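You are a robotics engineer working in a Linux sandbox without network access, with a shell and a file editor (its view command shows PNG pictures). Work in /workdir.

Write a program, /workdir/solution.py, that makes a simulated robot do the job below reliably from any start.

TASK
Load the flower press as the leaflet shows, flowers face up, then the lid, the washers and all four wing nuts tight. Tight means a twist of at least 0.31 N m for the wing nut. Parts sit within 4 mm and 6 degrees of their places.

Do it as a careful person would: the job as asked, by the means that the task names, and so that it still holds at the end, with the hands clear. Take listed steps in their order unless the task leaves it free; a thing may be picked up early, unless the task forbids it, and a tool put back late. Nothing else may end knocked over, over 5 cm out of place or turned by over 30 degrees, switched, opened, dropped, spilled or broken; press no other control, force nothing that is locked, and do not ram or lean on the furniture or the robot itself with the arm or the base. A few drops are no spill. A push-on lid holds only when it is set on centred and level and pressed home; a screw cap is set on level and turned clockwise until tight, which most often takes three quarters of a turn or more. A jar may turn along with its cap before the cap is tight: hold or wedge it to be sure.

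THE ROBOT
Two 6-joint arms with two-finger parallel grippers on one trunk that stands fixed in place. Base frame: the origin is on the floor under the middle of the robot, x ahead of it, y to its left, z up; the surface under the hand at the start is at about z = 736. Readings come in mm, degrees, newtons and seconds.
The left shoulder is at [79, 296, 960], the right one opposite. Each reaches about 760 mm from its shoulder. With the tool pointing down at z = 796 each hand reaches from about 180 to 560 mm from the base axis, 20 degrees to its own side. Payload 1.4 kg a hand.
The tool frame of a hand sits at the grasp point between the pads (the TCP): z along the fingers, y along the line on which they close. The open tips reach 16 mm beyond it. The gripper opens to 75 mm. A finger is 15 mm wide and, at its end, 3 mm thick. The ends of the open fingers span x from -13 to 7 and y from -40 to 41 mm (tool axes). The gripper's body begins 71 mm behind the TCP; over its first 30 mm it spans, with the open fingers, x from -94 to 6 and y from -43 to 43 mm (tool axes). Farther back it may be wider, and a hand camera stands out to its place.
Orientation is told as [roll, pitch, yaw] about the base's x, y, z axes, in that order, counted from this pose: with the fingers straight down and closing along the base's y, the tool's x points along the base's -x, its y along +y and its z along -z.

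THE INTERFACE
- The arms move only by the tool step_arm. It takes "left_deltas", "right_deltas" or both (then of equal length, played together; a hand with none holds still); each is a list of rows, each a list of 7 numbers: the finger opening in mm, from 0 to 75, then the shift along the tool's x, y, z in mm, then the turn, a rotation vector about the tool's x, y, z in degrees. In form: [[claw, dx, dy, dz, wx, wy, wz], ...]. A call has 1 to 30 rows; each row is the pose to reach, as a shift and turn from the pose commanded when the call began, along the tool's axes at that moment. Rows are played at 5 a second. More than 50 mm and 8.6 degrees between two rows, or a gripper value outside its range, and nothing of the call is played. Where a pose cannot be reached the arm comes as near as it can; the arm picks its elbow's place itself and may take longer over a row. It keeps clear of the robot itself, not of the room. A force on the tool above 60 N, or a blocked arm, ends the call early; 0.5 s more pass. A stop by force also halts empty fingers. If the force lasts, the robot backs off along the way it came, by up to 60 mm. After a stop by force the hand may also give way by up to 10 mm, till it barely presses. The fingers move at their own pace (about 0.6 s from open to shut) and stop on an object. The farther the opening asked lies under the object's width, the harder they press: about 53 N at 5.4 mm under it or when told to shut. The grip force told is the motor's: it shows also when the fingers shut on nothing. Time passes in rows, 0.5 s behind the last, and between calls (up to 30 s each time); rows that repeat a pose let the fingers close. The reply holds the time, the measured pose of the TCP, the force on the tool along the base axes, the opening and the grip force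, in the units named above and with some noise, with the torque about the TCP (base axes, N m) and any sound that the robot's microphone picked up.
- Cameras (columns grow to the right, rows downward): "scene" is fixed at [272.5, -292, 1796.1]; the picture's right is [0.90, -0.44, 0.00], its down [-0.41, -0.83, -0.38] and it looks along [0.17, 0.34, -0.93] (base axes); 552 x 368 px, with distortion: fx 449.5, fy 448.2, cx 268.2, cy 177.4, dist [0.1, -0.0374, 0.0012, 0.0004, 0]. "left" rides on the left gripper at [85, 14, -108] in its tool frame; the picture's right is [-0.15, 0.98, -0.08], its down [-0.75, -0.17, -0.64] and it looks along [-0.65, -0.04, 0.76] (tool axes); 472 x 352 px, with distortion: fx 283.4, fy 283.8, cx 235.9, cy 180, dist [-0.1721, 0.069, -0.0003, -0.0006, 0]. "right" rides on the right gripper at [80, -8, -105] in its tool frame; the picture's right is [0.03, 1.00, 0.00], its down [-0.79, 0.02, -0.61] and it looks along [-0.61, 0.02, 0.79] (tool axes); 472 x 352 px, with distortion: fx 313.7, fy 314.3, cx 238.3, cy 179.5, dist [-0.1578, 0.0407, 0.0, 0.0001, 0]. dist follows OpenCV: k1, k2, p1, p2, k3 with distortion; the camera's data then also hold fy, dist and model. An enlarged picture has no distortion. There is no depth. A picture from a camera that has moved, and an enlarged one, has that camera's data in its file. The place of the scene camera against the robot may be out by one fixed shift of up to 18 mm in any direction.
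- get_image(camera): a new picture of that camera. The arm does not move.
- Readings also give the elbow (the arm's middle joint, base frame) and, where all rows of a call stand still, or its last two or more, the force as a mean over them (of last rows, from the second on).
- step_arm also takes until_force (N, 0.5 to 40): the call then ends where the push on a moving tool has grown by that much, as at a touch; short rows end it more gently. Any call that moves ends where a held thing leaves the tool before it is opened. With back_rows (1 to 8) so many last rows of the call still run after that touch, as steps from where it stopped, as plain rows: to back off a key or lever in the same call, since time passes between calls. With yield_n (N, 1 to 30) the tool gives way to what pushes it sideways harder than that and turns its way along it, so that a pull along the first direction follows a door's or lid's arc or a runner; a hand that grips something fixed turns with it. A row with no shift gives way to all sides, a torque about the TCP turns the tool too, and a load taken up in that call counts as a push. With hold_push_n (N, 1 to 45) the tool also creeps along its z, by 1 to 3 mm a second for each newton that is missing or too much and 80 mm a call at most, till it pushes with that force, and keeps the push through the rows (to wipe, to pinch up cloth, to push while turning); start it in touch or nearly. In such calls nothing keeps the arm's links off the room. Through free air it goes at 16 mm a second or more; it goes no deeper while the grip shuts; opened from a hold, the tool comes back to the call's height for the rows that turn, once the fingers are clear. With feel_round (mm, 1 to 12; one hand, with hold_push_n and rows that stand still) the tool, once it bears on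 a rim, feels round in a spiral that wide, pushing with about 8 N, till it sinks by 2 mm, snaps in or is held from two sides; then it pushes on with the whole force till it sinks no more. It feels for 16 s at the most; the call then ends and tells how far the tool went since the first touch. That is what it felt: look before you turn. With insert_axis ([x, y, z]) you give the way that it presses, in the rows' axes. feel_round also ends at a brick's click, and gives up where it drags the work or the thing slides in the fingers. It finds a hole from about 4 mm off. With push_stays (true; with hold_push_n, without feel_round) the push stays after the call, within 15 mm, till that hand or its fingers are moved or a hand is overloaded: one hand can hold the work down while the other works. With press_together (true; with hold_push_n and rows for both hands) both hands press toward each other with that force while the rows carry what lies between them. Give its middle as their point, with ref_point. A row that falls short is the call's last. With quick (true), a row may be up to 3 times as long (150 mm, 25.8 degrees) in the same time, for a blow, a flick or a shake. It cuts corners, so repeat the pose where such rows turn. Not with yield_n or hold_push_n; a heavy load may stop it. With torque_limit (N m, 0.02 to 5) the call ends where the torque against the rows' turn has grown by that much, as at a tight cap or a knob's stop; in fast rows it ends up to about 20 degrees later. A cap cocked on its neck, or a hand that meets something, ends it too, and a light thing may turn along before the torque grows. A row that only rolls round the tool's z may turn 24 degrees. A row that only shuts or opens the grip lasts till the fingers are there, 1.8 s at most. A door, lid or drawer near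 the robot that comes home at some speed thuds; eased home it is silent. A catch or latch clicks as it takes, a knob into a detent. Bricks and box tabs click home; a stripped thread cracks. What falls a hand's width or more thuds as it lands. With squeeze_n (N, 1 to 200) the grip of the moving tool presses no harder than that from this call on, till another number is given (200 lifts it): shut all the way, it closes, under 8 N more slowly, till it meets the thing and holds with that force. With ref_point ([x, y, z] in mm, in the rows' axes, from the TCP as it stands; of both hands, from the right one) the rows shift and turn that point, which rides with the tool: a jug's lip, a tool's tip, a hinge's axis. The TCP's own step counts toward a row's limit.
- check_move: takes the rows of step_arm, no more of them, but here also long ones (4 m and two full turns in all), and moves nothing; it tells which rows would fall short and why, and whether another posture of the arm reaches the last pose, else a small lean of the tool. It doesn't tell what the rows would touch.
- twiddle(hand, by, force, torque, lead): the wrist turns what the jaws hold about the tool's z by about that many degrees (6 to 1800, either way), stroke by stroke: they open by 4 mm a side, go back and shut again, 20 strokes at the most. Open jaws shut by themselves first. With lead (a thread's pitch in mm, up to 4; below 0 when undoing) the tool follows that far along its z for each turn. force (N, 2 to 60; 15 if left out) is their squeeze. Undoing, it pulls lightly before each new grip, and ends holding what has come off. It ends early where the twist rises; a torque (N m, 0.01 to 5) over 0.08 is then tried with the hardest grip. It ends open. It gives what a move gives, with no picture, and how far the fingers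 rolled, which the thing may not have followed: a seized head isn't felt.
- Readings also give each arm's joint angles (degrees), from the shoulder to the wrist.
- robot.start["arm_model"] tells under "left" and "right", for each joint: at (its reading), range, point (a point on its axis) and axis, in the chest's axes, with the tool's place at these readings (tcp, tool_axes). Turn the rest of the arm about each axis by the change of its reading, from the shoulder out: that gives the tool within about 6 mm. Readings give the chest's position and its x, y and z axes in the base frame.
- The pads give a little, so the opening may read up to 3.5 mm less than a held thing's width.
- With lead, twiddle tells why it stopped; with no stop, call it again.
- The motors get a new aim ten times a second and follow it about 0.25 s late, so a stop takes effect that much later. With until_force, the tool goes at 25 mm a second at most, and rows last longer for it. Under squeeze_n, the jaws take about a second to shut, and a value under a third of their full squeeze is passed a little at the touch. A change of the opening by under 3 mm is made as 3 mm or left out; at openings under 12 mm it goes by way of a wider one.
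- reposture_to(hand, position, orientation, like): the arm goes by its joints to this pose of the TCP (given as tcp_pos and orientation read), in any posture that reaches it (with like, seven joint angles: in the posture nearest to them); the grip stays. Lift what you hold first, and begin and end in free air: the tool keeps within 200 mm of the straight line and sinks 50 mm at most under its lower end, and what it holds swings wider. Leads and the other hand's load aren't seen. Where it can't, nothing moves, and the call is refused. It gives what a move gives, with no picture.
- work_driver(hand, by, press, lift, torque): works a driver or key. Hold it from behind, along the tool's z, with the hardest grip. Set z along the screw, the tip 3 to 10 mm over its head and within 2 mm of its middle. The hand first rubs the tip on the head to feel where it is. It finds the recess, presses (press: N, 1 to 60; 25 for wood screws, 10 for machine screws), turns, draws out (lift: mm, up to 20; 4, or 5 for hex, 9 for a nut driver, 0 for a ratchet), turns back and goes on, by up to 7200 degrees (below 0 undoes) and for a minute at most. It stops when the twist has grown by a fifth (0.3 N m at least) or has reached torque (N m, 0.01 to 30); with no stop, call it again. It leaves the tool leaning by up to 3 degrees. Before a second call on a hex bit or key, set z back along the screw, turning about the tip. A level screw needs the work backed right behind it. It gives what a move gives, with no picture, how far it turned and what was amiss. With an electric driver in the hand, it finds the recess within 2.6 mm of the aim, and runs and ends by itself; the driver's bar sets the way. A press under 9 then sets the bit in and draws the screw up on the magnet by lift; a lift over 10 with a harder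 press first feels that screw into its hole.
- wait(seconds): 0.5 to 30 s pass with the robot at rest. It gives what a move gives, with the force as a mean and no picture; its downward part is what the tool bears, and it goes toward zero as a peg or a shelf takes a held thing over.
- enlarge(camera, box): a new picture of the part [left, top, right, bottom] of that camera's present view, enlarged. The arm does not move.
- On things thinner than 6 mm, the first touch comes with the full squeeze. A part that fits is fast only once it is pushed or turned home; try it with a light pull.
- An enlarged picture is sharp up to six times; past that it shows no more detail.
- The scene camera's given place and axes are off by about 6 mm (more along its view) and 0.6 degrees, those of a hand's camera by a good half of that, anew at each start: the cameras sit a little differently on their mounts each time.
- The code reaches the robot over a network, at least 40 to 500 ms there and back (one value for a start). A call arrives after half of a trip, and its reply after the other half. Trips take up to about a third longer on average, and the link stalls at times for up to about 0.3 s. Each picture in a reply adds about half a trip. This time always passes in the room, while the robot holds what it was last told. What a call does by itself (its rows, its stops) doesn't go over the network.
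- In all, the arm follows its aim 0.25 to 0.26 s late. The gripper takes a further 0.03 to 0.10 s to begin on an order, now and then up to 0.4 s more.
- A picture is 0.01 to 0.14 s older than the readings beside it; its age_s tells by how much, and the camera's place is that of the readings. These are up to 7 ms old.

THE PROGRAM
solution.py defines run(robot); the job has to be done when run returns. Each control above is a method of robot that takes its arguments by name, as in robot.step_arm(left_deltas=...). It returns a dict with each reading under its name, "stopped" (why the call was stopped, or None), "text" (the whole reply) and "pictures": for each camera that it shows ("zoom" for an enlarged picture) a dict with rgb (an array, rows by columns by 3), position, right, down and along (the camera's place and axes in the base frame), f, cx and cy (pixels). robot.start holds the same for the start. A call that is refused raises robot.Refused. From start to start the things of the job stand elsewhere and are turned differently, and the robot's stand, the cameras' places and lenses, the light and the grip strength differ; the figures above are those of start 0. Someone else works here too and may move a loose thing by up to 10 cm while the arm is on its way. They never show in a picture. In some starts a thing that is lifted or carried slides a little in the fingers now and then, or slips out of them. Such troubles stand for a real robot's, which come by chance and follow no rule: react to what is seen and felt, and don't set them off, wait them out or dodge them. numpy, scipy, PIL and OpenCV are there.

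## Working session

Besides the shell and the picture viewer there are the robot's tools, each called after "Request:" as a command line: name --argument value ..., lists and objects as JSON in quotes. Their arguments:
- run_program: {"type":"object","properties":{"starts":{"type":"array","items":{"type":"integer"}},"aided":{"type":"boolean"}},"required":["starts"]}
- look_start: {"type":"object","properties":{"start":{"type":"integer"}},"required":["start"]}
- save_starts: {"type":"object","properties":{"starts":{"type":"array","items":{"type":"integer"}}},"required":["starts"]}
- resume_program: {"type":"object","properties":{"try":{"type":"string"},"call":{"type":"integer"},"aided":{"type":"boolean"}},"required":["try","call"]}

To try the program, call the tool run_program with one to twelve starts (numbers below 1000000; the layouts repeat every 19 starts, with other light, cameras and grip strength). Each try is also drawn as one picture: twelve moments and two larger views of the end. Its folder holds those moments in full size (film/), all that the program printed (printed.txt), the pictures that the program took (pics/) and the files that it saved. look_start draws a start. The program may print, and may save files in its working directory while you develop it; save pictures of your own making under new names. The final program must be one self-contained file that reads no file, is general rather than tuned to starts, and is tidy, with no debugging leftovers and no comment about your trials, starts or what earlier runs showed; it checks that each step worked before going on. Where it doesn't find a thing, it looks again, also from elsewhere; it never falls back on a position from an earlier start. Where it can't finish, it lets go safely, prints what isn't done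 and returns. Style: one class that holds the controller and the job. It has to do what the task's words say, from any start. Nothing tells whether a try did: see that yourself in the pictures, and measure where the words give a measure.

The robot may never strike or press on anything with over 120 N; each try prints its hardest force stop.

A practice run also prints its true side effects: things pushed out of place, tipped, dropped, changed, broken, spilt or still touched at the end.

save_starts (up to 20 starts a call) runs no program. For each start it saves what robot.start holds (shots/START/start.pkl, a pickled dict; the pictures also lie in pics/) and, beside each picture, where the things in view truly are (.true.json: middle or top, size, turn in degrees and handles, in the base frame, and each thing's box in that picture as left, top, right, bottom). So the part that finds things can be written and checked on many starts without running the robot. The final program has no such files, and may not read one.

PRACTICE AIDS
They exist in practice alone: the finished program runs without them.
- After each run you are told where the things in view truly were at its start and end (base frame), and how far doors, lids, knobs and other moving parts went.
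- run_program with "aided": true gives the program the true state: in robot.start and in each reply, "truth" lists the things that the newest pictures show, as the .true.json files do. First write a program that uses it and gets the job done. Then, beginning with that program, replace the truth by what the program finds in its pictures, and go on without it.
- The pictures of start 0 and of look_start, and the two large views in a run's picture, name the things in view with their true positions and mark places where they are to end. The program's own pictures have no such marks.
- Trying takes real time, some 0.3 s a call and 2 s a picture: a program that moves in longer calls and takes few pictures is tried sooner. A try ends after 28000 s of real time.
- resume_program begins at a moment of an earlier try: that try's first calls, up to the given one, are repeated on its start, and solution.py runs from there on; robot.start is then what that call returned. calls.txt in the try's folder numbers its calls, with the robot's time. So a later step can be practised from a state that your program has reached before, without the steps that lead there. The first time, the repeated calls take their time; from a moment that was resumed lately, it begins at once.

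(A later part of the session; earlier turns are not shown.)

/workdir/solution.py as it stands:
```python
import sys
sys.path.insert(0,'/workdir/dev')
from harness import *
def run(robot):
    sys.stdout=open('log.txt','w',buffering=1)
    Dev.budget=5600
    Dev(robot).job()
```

```bash
cd /workdir && wc -l src/* && cat src/00_head.py src/10_arm.py src/20_motion.py
```

```text
   128 src/00_head.py
   129 src/10_arm.py
   187 src/20_motion.py
    82 src/30_camera.py
   122 src/35_shapes.py
   210 src/40_calibrate.py
   169 src/50_fit.py
    46 src/52_leaflet.py
   227 src/55_find.py
   256 src/60_hands.py
   122 src/70_arrange.py
   183 src/80_load.py
   153 src/85_screw.py
    92 src/90_job.py
  2106 total
"""Loads a flower press as its leaflet shows and tightens the four wing nuts.

Lengths are in mm and angles in degrees. A pose is a 4 x 4 matrix.
"""
from contextlib import suppress
from functools import cache
from itertools import permutations, product
from types import SimpleNamespace as Record

import cv2
import numpy as np
from scipy import ndimage, sparse
from scipy.spatial import ConvexHull
from scipy.spatial.transform import Rotation

UP = np.array([0.0, 0.0, 1.0])
DOWN = np.diag([-1.0, 1.0, -1.0])
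JOINTS = [0, 1, 3, 4, 5, 6]


def rot(vector):
    """Rotation matrix of a rotation vector."""
    return cv2.Rodrigues(np.radians(np.asarray(vector, float)))[0]


def rotvec(matrix):
    """Rotation vector of a rotation matrix."""
    return np.degrees(Rotation.from_matrix(matrix[:3, :3]).as_rotvec())


def spin(angle):
    """Rotation about the vertical."""
    return rot([0, 0, angle])


def pose(rotation=None, place=(0, 0, 0)):
    result = np.eye(4)
    if rotation is not None:
        result[:3, :3] = rotation[:3, :3]
    result[:3, 3] = place
    return result


def inverse(frame):
    return pose(frame[:3, :3].T, -frame[:3, :3].T @ frame[:3, 3])


def apply(frame, points):
    return np.asarray(points, float) @ frame[:3, :3].T + frame[:3, 3]


def shifted(frame, shift):
    return pose(frame, frame[:3, 3] + shift)


def nudged(frame, change):
    """The pose after a shift and a turn about its own origin, both in the outer axes."""
    return pose(rot(change[3:6]) @ frame[:3, :3], frame[:3, 3] + change[:3])


def gap(goal, frame):
    """The change that nudges a pose to the goal."""
    return np.r_[goal[:3, 3] - frame[:3, 3], rotvec(goal[:3, :3] @ frame[:3, :3].T)]


def bearing(vector):
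    return float(np.degrees(np.arctan2(vector[1], vector[0])))


def lean(frame):
    """Angle between a pose's z and the vertical."""
    return float(np.degrees(np.arccos(np.clip(frame[2, 2], -1, 1))))


def wrap(angle, period=360):
    return (angle + period / 2) % period - period / 2


def norm(vectors):
    return np.linalg.norm(vectors, axis=-1)


def unit(vectors):
    return vectors / (norm(vectors)[..., None] + 1e-12)


def blur(image, sigma):
    return cv2.GaussianBlur(image, (0, 0), sigma)


def disc(radius):
    return cv2.getStructuringElement(cv2.MORPH_ELLIPSE, (2 * int(radius) + 1,) * 2)


def solid(points):
    """A convex part: its corners and the planes that bound it."""
    points = np.array(list(points), float)
    return Record(points=points, planes=np.unique(ConvexHull(points).equations.round(5), axis=0))


def block(length, width, low, high, x=0.0, y=0.0):
    return solid(product((x - length / 2, x + length / 2), (y - width / 2, y + width / 2), (low, high)))


def post(x, y, *profile):
    """An upright round part from pairs of radius and height."""
    angles = np.radians(np.arange(0, 360, 15))
    return solid((x + r * np.cos(a), y + r * np.sin(a), z) for r, z in profile for a in angles)


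class FlowerPress:
    """The controller and the job."""

    def __init__(self, robot):
        self.robot = robot
        self.now = robot.start
        self.lenses = robot.start["pictures"]
        self.left = self.make_arm("left", 1)
        self.right = self.make_arm("right", -1)
        self.arms = (self.left, self.right)
        self.table = 742.0
        self.table_tone = {}
        self.scale = 0.975
        self.things = []
        self.fitted = []
        self.faces = []
        self.press = self.card_tray = self.parts_tray = self.tray_home = None
        self.scene_pose = self.camera_pose(self.lenses["scene"])
    # ------------------------------------------------------------------ arm model

    PLAY = np.array([0.09, 0.03, 0.02, 0.02, 0.05, 0.04])
    STIFFNESS = np.array([1.4, 1.4, 1.4, 0.17, 0.17, 0.15])
    BULGES = [(-44, 0, -250), (7, 64, -66), (7, -64, -66), (-94, 55, -80), (-94, -55, -80), (0, 0, 0)]
    TRUNK_FRONT, FOLDED = 167.0, 157.0

    def make_arm(self, name, side):
        """Closed-form geometry from the arm's model, and the state that is kept of it."""
        model = self.now["arm_model"][name]
        chest = np.array(self.now["chest position"]).round()
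        points = np.array(model["point"])[JOINTS] + chest
        axes = np.array(model["axis"])[JOINTS]
        tool = pose(rot(rotvec(np.array(model["tool_axes"]).T)), model["tcp"] + chest)
        wrist = points[5] + axes[5] * ((points[4] - points[5]) @ axes[5])
        shoulder = np.r_[points[0, :2], points[1, 2]]
        arm = Record(
            name=name, side=side, shoulder=shoulder, range=np.array(model["range"])[JOINTS],
            links=norm(np.diff([shoulder, *points[1:4], wrist], axis=0)),
            crank=tool[:3, :3].T @ (tool[:3, 3] - wrist), zero=np.zeros(6),
            sign=np.sign([axes[0, 2], 1, 1, 1, axes[4] @ np.cross(tool[:3, 2], axes[3]),
                          -axes[5] @ tool[:3, 2]]),
            offset=np.zeros(6), foot=np.eye(4), play=np.zeros(6), kick=np.full((6, 2), 2.0),
            claw=float(self.now[name + "_opening"]), load=np.zeros(6), held=None, parked=False)
        arm.zero = np.array(model["at"])[JOINTS] - self.joints_for(arm, tool)[0]
        arm.q = self.read_joints(arm)
        arm.aim = self.chain(arm, arm.q)[0]
        arm.told_mount = inverse(arm.aim) @ self.camera_pose(self.lenses[name])
        arm.mount = arm.told_mount
        return arm

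    @staticmethod
    def chain(arm, q):
        """Tool pose, joint axes and a point on each axis."""
        angle = (q - arm.zero) * arm.sign
        facing = spin(angle[0])
        points = [arm.shoulder, arm.shoulder + facing[:, 0] * arm.links[0]]
        for k in (1, 2, 3):
            link = facing @ rot([0, angle[1:k + 1].sum() - 180, 0])
            points.append(points[-1] - link[:, 2] * arm.links[k])
        hand = link @ rot([angle[4], 0, 0]) @ spin(angle[5]) @ DOWN
        axes = np.array([UP, facing[:, 1], facing[:, 1], facing[:, 1], link[:, 0], -hand[:, 2]])
        return (pose(hand, points[-1] + hand @ arm.crank), axes * arm.sign[:, None],
                np.array(points + points[-1:]))

    @staticmethod
    def joints_for(arm, tool):
        """Joint angles for a tool pose, and how far they are from the arm's limits."""
        wrist = tool[:3, 3] - tool[:3, :3] @ arm.crank - arm.shoulder
        hand = spin(-bearing(wrist)) @ tool[:3, :3] @ DOWN
        pitch = np.arctan2(hand[0, 2], hand[2, 2])
        stub, upper, fore, last = arm.links
        out = norm(wrist[:2]) - stub + last * np.sin(pitch)
        high = wrist[2] + last * np.cos(pitch)
        stretch = (out ** 2 + high ** 2 - upper ** 2 - fore ** 2) / (2 * upper * fore)
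        elbow = np.arccos(np.clip(stretch, -1, 1))
        lean = np.arctan2(out, high) - np.arctan2(fore * np.sin(elbow), upper + fore * np.cos(elbow))
        angles = np.degrees([lean, elbow, pitch + np.pi - lean - elbow,
                             -np.arcsin(np.clip(hand[1, 2], -1, 1)), np.arctan2(hand[1, 0], hand[1, 1])])
        q = np.r_[bearing(wrist), angles] * arm.sign + arm.zero
        return q, min(*(q - arm.range[:, 0]), *(arm.range[:, 1] - q), (1 - stretch) * 100)

    @staticmethod
    def jacobian(axes, points, place):
        """Shift of a place and turn, per degree about each axis."""
        return np.vstack([np.radians(np.cross(axes, place - points)).T, axes.T])

    def joint_loads(self, arm, q):
        """Torque of the arm's own weight about each joint, in N m."""
        tool, axes, points = self.chain(arm, q)
        places = np.vstack([(points[:4] + points[1:5]) / 2, points[5], apply(tool, [-35, 0, -95])])
        weights = np.array([0, 1.4, 1.0, 0.45, 0.4, 0.6])[:, None] * 9.81e-3
        beyond = np.triu(np.ones((6, 6)))
        lever = beyond @ (weights * places) - (beyond @ weights) * points
        return lever[:, 0] * axes[:, 1] - lever[:, 1] * axes[:, 0]

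    def sag(self, arm, q):
        """How far each link hangs beyond its motor."""
        load = self.joint_loads(arm, q)
        return load * [0, 0.012, 0, 0.5, 0.4, 0] + np.tanh(20 * load) * [0, 0, 0, 0.11, 0.08, 0]

    def friction(self, arm, q):
        """Half-width and middle of the band of aims within which each joint stays put."""
        load = self.joint_loads(arm, q)
        width = [0.4, 0.5, 0.65, 0.6, 0.6, 0.63] + np.abs(load) * [0, 0.085, 0, 0.3, 0.8, 0]
        middle = -load * [0, 0.012, 0.015, 0, 0, 0] + self.effort(arm, q, arm.load)
        return width, middle

    def effort(self, arm, q, load):
        """The lead of the joints' aims with which the tool exerts a force and a torque."""
        tool, axes, points = self.chain(arm, q)
        return (np.cross(axes, tool[:3, 3] - points) @ load[:3] / 1000 + axes @ load[3:]) / self.STIFFNESS

    def read_pose(self, arm):
        turn = Rotation.from_euler("xyz", self.now[arm.name + "_orientation"], degrees=True)
        return pose(turn.as_matrix() @ DOWN, self.now[arm.name + "_tcp_pos"])

    def read_joints(self, arm):
        """Motor angles from the joint readings and the read tool pose together."""
        q = np.array(self.now[arm.name + "_joint angles"])[JOINTS]
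        tool, axes, points = self.chain(arm, q)
        trust = np.repeat([10.0, 15.0], 3)
        slope = self.jacobian(axes, points, tool[:3, 3]) * trust[:, None]
        error = gap(self.read_pose(arm), tool) * trust
        return q + np.linalg.solve(slope.T @ slope + 625 * np.eye(6), slope.T @ error)

    def link_angles(self, arm):
        return arm.q + arm.play + self.sag(arm, arm.q)

    def hand(self, arm):
        """Where the tool truly is, by the calibrated model."""
        return arm.foot @ self.chain(arm, self.link_angles(arm) + arm.offset)[0]

    def solve(self, arm, tool):
        """Motor angles that truly bring the tool to a pose, and their room to the limits."""
        q, room = self.joints_for(arm, inverse(arm.foot) @ tool)
        q = q - arm.offset - self.sag(arm, q)
        bulges = apply(tool, self.BULGES)
        before_trunk = np.where(bulges[:, 2] < 1000, bulges[:, 0] - self.TRUNK_FRONT, np.inf).min() / 3
        return q, min(room + 2, before_trunk, self.FOLDED - q[2], *(q - arm.range[:, 0]), *(arm.range[:, 1] - q))

    def opening(self, arm):
        return self.now[arm.name + "_opening"]

    @staticmethod
    def aimed(place, yaw=0.0, pitch=0.0, roll=0.0, point=(0, 0, 0)):
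        """Tool pose with its given point at a place; pitch leans the fingers away from the camera."""
        turn = spin(yaw) @ rot([0, -pitch, 0]) @ rot([roll, 0, 0]) @ DOWN
        return pose(turn, np.asarray(place, float) - turn @ point)
    # ------------------------------------------------------------------ motion

    def call(self, control, **arguments):
        """Uses one of the robot's controls and takes in its readings."""
        reply = getattr(self.robot, control)(**arguments)
        if "left_tcp_pos" in reply:
            self.now = reply
            for arm in self.arms:
                self.follow(arm, self.read_joints(arm))
        return reply

    def follow(self, arm, q):
        """Tracks on which side of its gear play each link lies."""
        arm.play = np.clip(arm.play - (q - arm.q), -self.PLAY, self.PLAY)
        arm.q = q

    @staticmethod
    def row(arm, claw, tool):
        return [claw, *gap(inverse(arm.aim) @ tool, np.eye(4)).tolist()]

    def send(self, arm, aims, claws=None, **options):
        """Plays joint aims as rows of step_arm; tells whether all were played."""
        claws = np.clip(np.atleast_1d(arm.claw if claws is None else claws), 0, 75)
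        rows = [(arm.claw, arm.aim)]
        for claw, q in zip(np.pad(claws, (0, len(aims)), "edge"), aims):
            last = rows[-1][1]
            step = gap(self.chain(arm, np.clip(q, *(arm.range + [0.3, -0.3]).T))[0], last)
            count = int(max(norm(step[:3]) / 140, norm(step[3:]) / 24)) + 1
            rows += [(float(claw), nudged(last, step * k / count)) for k in range(1, count + 1)]
            if norm(step[:3]) > 49 or norm(step[3:]) > 8.4:
                options["quick"] = True
        for first in range(1, len(rows), 30):
            batch = rows[first:first + 30]
            deltas = [self.row(arm, claw, tool) for claw, tool in batch]
            reply = self.call("step_arm", **{arm.name + "_deltas": deltas}, **options)
            arm.claw, arm.aim = batch[-1]
            if reply["stopped"] or " short" in reply["text"]:
                self.recover(self.arms if reply["stopped"] else [arm])
                return False
        return True

    def track(self, arm, path, claw=None, dwell=2, **options):
        """Follows a path of motor angles, with each aim leading by that joint's friction."""
        path = np.vstack([arm.q, path])
        pace = np.diff(path, axis=0)
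        way = np.clip(pace / 0.08, -1, 1)
        way = np.vstack([way[:1] * 0.9, np.clip(way[:-1] + way[1:], -1, 1), way[-1:]])
        bands = [self.friction(arm, q) for q in path]
        aims = [q + middle + width * sense for q, (width, middle), sense in zip(path, bands, way)]
        aims += aims[-1:] * dwell + [path[-1] + bands[-1][1]]
        play = arm.play
        if not self.send(arm, aims, claw, **options):
            return False
        gone = np.cumsum(np.abs(pace) + 1e-6, axis=0)
        driven = path[1:] + (arm.q - path[-1]) * gone / gone[-1]
        arm.q, arm.play = path[0], play
        for q in driven:
            self.follow(arm, q)
        return True

    def line(self, arm, start, goal, step):
        """Link angles along a straight move, by at most so many mm a row."""
        change = gap(goal, start)
        count = int(max(norm(change[:3]) / step, norm(change[3:]) / min(step / 2.5, 20)) + 0.999)
        return [self.solve(arm, nudged(start, change * k / count))[0] for k in range(1, count + 1)]

    @staticmethod
    def arc(start, goal, pace=1.0):
        """Motor angles along a move that is straight in the joints and eases in and out."""
        count = int(np.ceil(max(*np.abs(goal - start) / [5, 5, 6, 8, 8, 13] / pace, 1)))
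        share = np.arange(1, count + 1) / count
        return list(start + np.outer(share - 0.07 * np.sin(2 * np.pi * share), goal - start))

    def drive(self, arm, path, claw=None, **options):
        """Takes the links along a path, with the motors ahead by their gears' play."""
        lead, motors = -arm.play, []
        for before, q in zip([arm.q + arm.play] + path, path):
            lead = np.clip(lead + 4 * (q - before), -self.PLAY, self.PLAY)
            motors.append(q + lead)
        return self.track(arm, motors or [arm.q], claw, **options)

    def move(self, arm, *goals, claw=None, step=20.0, **options):
        """Straight moves through the goals."""
        legs = zip([self.hand(arm), *goals], goals)
        return self.drive(arm, [q for leg in legs for q in self.line(arm, *leg, step)], claw, **options)

    def swing(self, arm, goal, claw=None):
        return self.drive(arm, self.arc(arm.q, self.solve(arm, goal)[0]), claw)

    def raised(self, arm, tool):
        """The pose lifted clear of all things and kept within reach; what is held is carried low."""
        points = apply(tool, self.hand_points(self.opening(arm), arm.held))
        floor = np.full(len(points), self.table + (35 if arm.held else 100))
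        for other in self.others(arm.held):
            top = apply(other.frame, self.corners(other))[:, 2].max()
            floor = np.maximum(floor, top + 14 - np.maximum(self.outside(other, points) - 40, 0))
        tool = shifted(tool, UP * max(0.0, (floor - points[:, 2]).max()))
        while self.solve(arm, tool)[0][2] < 12:
            tool = shifted(tool, 5 * unit((arm.shoulder - tool[:3, 3]) * [1, 1, 0]))
        return tool

    def travel(self, arm, goal, claw=None):
        """Brings a hand to a pose once the other has made room."""
        if not self.other(arm).parked:
            self.park(self.other(arm))
        return self.cross(arm, goal, claw)

    def cross(self, arm, goal, claw=None):
        """Goes up, across everything on the table and down to a pose."""
        arm.parked = False
        start, end = self.raised(arm, self.hand(arm)), self.raised(arm, goal)
        path = self.line(arm, self.hand(arm), start, 15)
        claws = None if claw is None else [arm.claw] * len(path) + [claw]
        for q in self.arc(self.solve(arm, start)[0], self.solve(arm, end)[0], 0.6 if arm.held else 1.0):
            tool = arm.foot @ self.chain(arm, q + self.sag(arm, q) + arm.offset)[0]
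            path.append(self.solve(arm, self.raised(arm, tool))[0])
        return self.drive(arm, path + self.line(arm, end, goal, 15), claws)

    def park(self, arm):
        place = [230, arm.side * 330, self.table] if arm.held else [250, arm.side * 430, 960]
        goal = self.aimed(place)
        if arm.held:
            goal = self.raised(arm, pose(spin(-bearing(-self.hand(arm)[:, 0])) @ self.hand(arm)[:3, :3], place))
        arm.parked = self.cross(arm, goal)

    def other(self, arm):
        return self.right if arm is self.left else self.left

    def anchor(self, arm):
        """Commands the pose in which the hand is, so that its aim is known exactly."""
        here = self.read_pose(arm)
        with suppress(self.robot.Refused):
            self.call("reposture_to", hand=arm.name, like=self.now[arm.name + "_joint angles"],
                      position=self.now[arm.name + "_tcp_pos"], orientation=self.now[arm.name + "_orientation"])
            arm.aim = here

    def recover(self, arms):
        """After a call that ended early, these arms are aimed at where they are."""
        for arm in arms:
            arm.aim = self.read_pose(arm)
        for arm in arms:
            self.anchor(arm)

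    def settle(self, arm, goal, point=(0, 0, 0), within=(0.4, 0.4, 0.6), angle=(1.0, 1.0, 0.6), tries=10):
        """Inches a point of the tool to its goal by short kicks that just overcome stiction."""
        offset = pose(None, point)
        scale = np.r_[np.broadcast_to(within, 3), np.broadcast_to(angle, 3)]
        for attempt in range(tries + 1):
            error = gap(goal @ offset, self.hand(arm) @ offset) / scale
            if np.abs(error).max() < 1 or attempt == tries:
                return np.abs(error).max() < 1
            tool, axes, points = self.chain(arm, arm.q)
            slope = self.jacobian(axes, points, apply(tool, point)) / scale[:, None]
            wanted = self.fewest_joints(slope, error)
            sense = np.sign(wanted)
            wanted = wanted + np.abs(sense) * arm.play + sense * self.PLAY
            if np.abs(wanted).max() > 1.2:
                self.track(arm, [arm.q + wanted])
                continue
            width, middle = self.friction(arm, arm.q)
            which = (np.arange(6), (sense > 0).astype(int))
            before, rest = arm.q, arm.q + middle + wanted / 2
            kick = sense * (width * arm.kick[which] + 1.5 * np.abs(wanted))
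            self.send(arm, [before + middle, before + middle + kick, rest])
            went = (arm.q - before) * sense
            short = np.abs(wanted) - went
            change = np.where(went < 0.05, np.maximum(short, 0.15), short) * np.abs(sense)
            arm.kick[which] = np.clip(arm.kick[which] + 0.9 * change / width, 1.0, 3.6)

    @staticmethod
    def fewest_joints(slope, error):
        """A joint step that removes most of an error while it stirs few and light joints."""
        cost = 0.03 + (0.07 * norm(slope.T)) ** 2
        best = (np.inf, None)
        for used in list(product((0, 1), repeat=6))[1:]:
            part = slope * used
            step = np.linalg.solve(part.T @ part + 0.2 * np.eye(6), part.T @ error)
            best = min(best, (norm(part @ step - error) ** 2 + cost @ used, step), key=lambda pair: pair[0])
        return best[1]

    def grip(self, arm, claw, rows=4, **options):
        """Moves the fingers alone."""
        width, middle = self.friction(arm, arm.q)
        rest = np.clip(self.joints_for(arm, arm.aim)[0], *(arm.q + middle + np.outer((-0.5, 0.5), width)))
        self.send(arm, [rest] * rows, claw, **options)
        return self.opening(arm)
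```

```bash
cd /workdir; cat build.py; cat dev/harness.py
```

```text
import glob,sys,re
parts=[open(f).read().rstrip('\n')+'\n' for f in sorted(glob.glob('/workdir/src/*.py'))]
text='\n'.join(parts)
open('/workdir/dev/fp.py','w').write(text)
final=''.join(l.replace('# FINAL ','') for l in text.splitlines(True) if not l.rstrip().endswith('# DEV'))
compile(final,'final','exec'); open('/workdir/dev/final.py','w').write(final)
if len(sys.argv)>1: open('/workdir/solution.py','w').write(final)
import sys,pickle,os,time,glob,traceback
from fp import *
np.set_printoptions(precision=2,suppress=True,linewidth=200)
T0=time.time()
class Dev(FlowerPress):
    budget=600; marked=0; between=1100
    def __init__(s,robot,resume=None):
        global T0; T0=time.time()
        if resume:
            s.__dict__.update(pickle.load(open('/workdir/runs/'+resume,'rb'))); s.robot=robot
            if 'left_tcp_pos' in robot.start: s.now=robot.start
            for a in s.arms: a.load=np.zeros(6)+a.load*(np.ndim(a.load)>0)
        else:
            super().__init__(robot); s.n=0; s.truth0=robot.start.get('truth'); s.key='%.0f_%.0f_%.0f'%tuple(s.scene_pose[:3,3])
        s.vfile=open('views.pkl','ab')
    def call(s,control,**kw):
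        if time.time()-T0>Dev.budget or (Dev.budget<1e9 and time.time()-max(T0,Dev.marked)>Dev.between) or (Dev.budget<1e9 and os.path.exists('/workdir/STOP')): Dev.budget=1e9; raise KeyError('dev budget')
        s.n+=1
        r=super().call(control,**kw)
        if r.get('truth'): s.truth=r['truth']
        if control not in('enlarge','get_image'):
            odd=[l for l in r['text'].split('\n') if not l.startswith(('stops so far','time_s','left_','right_','chest','left joints','right joints'))]
            if odd: print('  [%d %s]'%(s.n,control),odd)
        return r
    def look(s,*a,**k):
        v=super().look(*a,**k); v.n=s.n; v.truth=getattr(s,'truth',None)
        d=dict(v.__dict__); d.pop('rgb'); pickle.dump(d,s.vfile); s.vfile.flush(); return v
    def mark(s,name):
        s.call('wait',seconds=0.5); Dev.marked=time.time()
        pickle.dump({k:v for k,v in s.__dict__.items() if k not in('robot','vfile')},open(f'ck_{s.n}.pkl','wb')); print('CK',name,s.n,'t=%.0f real=%.0f'%(s.now['time_s'],time.time()-T0))
    def calibrate(s):
        f=f'/workdir/cache/{s.key}.pkl'
        if os.path.exists(f):
            d=pickle.load(open(f,'rb')); s.table=d['table']; s.table_tone=d['tone']
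            for a in s.arms: a.offset,a.foot,a.mount=d[a.name]; s.anchor(a); s.park(a)
        else:
            super().calibrate()
            d=dict(table=s.table,tone=s.table_tone,**{a.name:(a.offset,a.foot,a.mount) for a in s.arms})
            pickle.dump(d,open(s.key+'.cal','wb'))
            try: pickle.dump(d,open(f,'wb'))
            except OSError: pass
    def job(s,first=0,last=6):
        try:
            for f in [s.calibrate,s.get_to_know,s.arrange,s.load_cards,s.close_press,s.fasten][first:last]: f(); s.mark('STEP '+f.__name__)
            s.withdraw(); print('SUCCESS')
        except Exception: traceback.print_exc(file=sys.stdout); s.mark('fail')
    def see(s):
        s.call('get_image',camera='scene'); T=list(s.truth)
        for c in('left','right'):
            s.call('get_image',camera=c); T+=[t for t in s.truth if not any(t['name']==u['name'] and norm(np.array(t['centre'])-u['centre'])<3 for u in T)]
        s.truth=T
    def tp(s,name,near=None):
        s.see(); t=s.true(name,near,True)[0]; print('   T',t['name'],t['centre'],t['yaw'],t['tilt']); return np.array(t['centre']),t['yaw']
    def tell(s,arm,nut):
        if not s.truth0: return
        s.look(arm); p=apply(s.press.frame,nut.seat[:3,3])
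        print('      T',[(t['centre'],t['yaw']) for t in s.true('lid',None,True)[:1]+s.true('nut',p,True)[:1]],arm.load[5])
    def ft(s,a): return np.r_[s.now.get(a.name+'_mean force',s.now[a.name+'_force']),s.now[a.name+'_ft_torque']]
    def true(s,name,near=None,fresh=False):
        T=[t for t in (s.truth if fresh else s.truth0) if name in t['name'] and ('tray' in name or 'tray' not in t['name'])]
        if near is not None: T.sort(key=lambda t:norm(np.array(t['centre'][:2])-near[:2]))
        return T
def views(run):
    out={}; f=open(f'/workdir/runs/{run}/views.pkl','rb'); pics=sorted(glob.glob(f'/workdir/runs/{run}/pics/*zoom.png'),key=lambda p:int(os.path.basename(p).split('_')[0]))
    while True:
        try: d=pickle.load(f)
        except EOFError:
            for v,p in zip(list(out.values())[::-1],pics[::-1]): v.file=p
            return out
        out[d['n']]=LazyView(run=run,**d)
class LazyView(Record):
    def __getattr__(s,k):
        if k!='rgb': raise AttributeError(k)
        s.rgb=cv2.imread(s.file)[...,::-1].copy(); return s.rgb
def offline(run,ck=None):
    f=f'/workdir/runs/{run}/ck_{ck}.pkl' if ck else min(glob.glob(f'/workdir/runs/{run}/ck_*.pkl'),key=lambda f:int(f.split('_')[-1][:-4]))
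    s=Dev.__new__(Dev); s.__dict__.update(pickle.load(open(f,'rb')))
    for a in s.arms: a.load=np.zeros(6)
    upgrade(s); return s
def upgrade(s):
    if not hasattr(s,'parts_tray'): s.parts_tray=min(s.loose('tray'),key=lambda t:t.frame[1,3],default=None)
def grid(v,frame,half,pitch,step):
    "picture on the xy plane of frame; rows x, columns y, grid lines every step"
    n=[int(2*h/pitch) for h in half]
    im=np.ascontiguousarray(FlowerPress.rectify(v,frame@pose(None,[-half[0],-half[1],0]),n,pitch)[...,::-1]); o=im.copy()
    for a in np.arange(-(max(half)//step),max(half)//step+1)*step:
        r,c=int(round((a+half[0])/pitch)),int(round((a+half[1])/pitch))
        cv2.line(o,(0,r),(n[1],r),(255,255,0)); cv2.line(o,(c,0),(c,n[0]),(255,255,0))
        for i in(im,o): cv2.putText(i,'%g'%a,(0,r),0,0.35,(0,0,255)); cv2.putText(i,'%g'%a,(c,10),0,0.35,(0,0,255))
    return cv2.addWeighted(im,.7,o,.3,0)
def overlay(s,v,things,z=1):
    im=cv2.resize(np.ascontiguousarray(v.rgb[...,::-1]),None,fx=z,fy=z)
    for t in things:
        for p in s.project(v,s.outline(t,v)[0]): cv2.circle(im,tuple((((p+.5)*z-.5)*16).astype(int)),8,(0,255,0),-1,cv2.LINE_AA,4)
    return im
def label(im,t):
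    cv2.putText(im,t,(2,12),0,.45,(0,0,255)); return im
def from_truth(s,t):
    n=t['name']; kind='base' if 'base' in n else 'lid' if 'lid' in n else 'washer' if 'washer' in n else 'nut' if 'nut' in n else 'card'
    return s.make_thing(kind,pose(spin(t['yaw']),np.array(t['centre'])-UP*t['size'][2]/2),n.split()[0] if kind=='card' else None)
```

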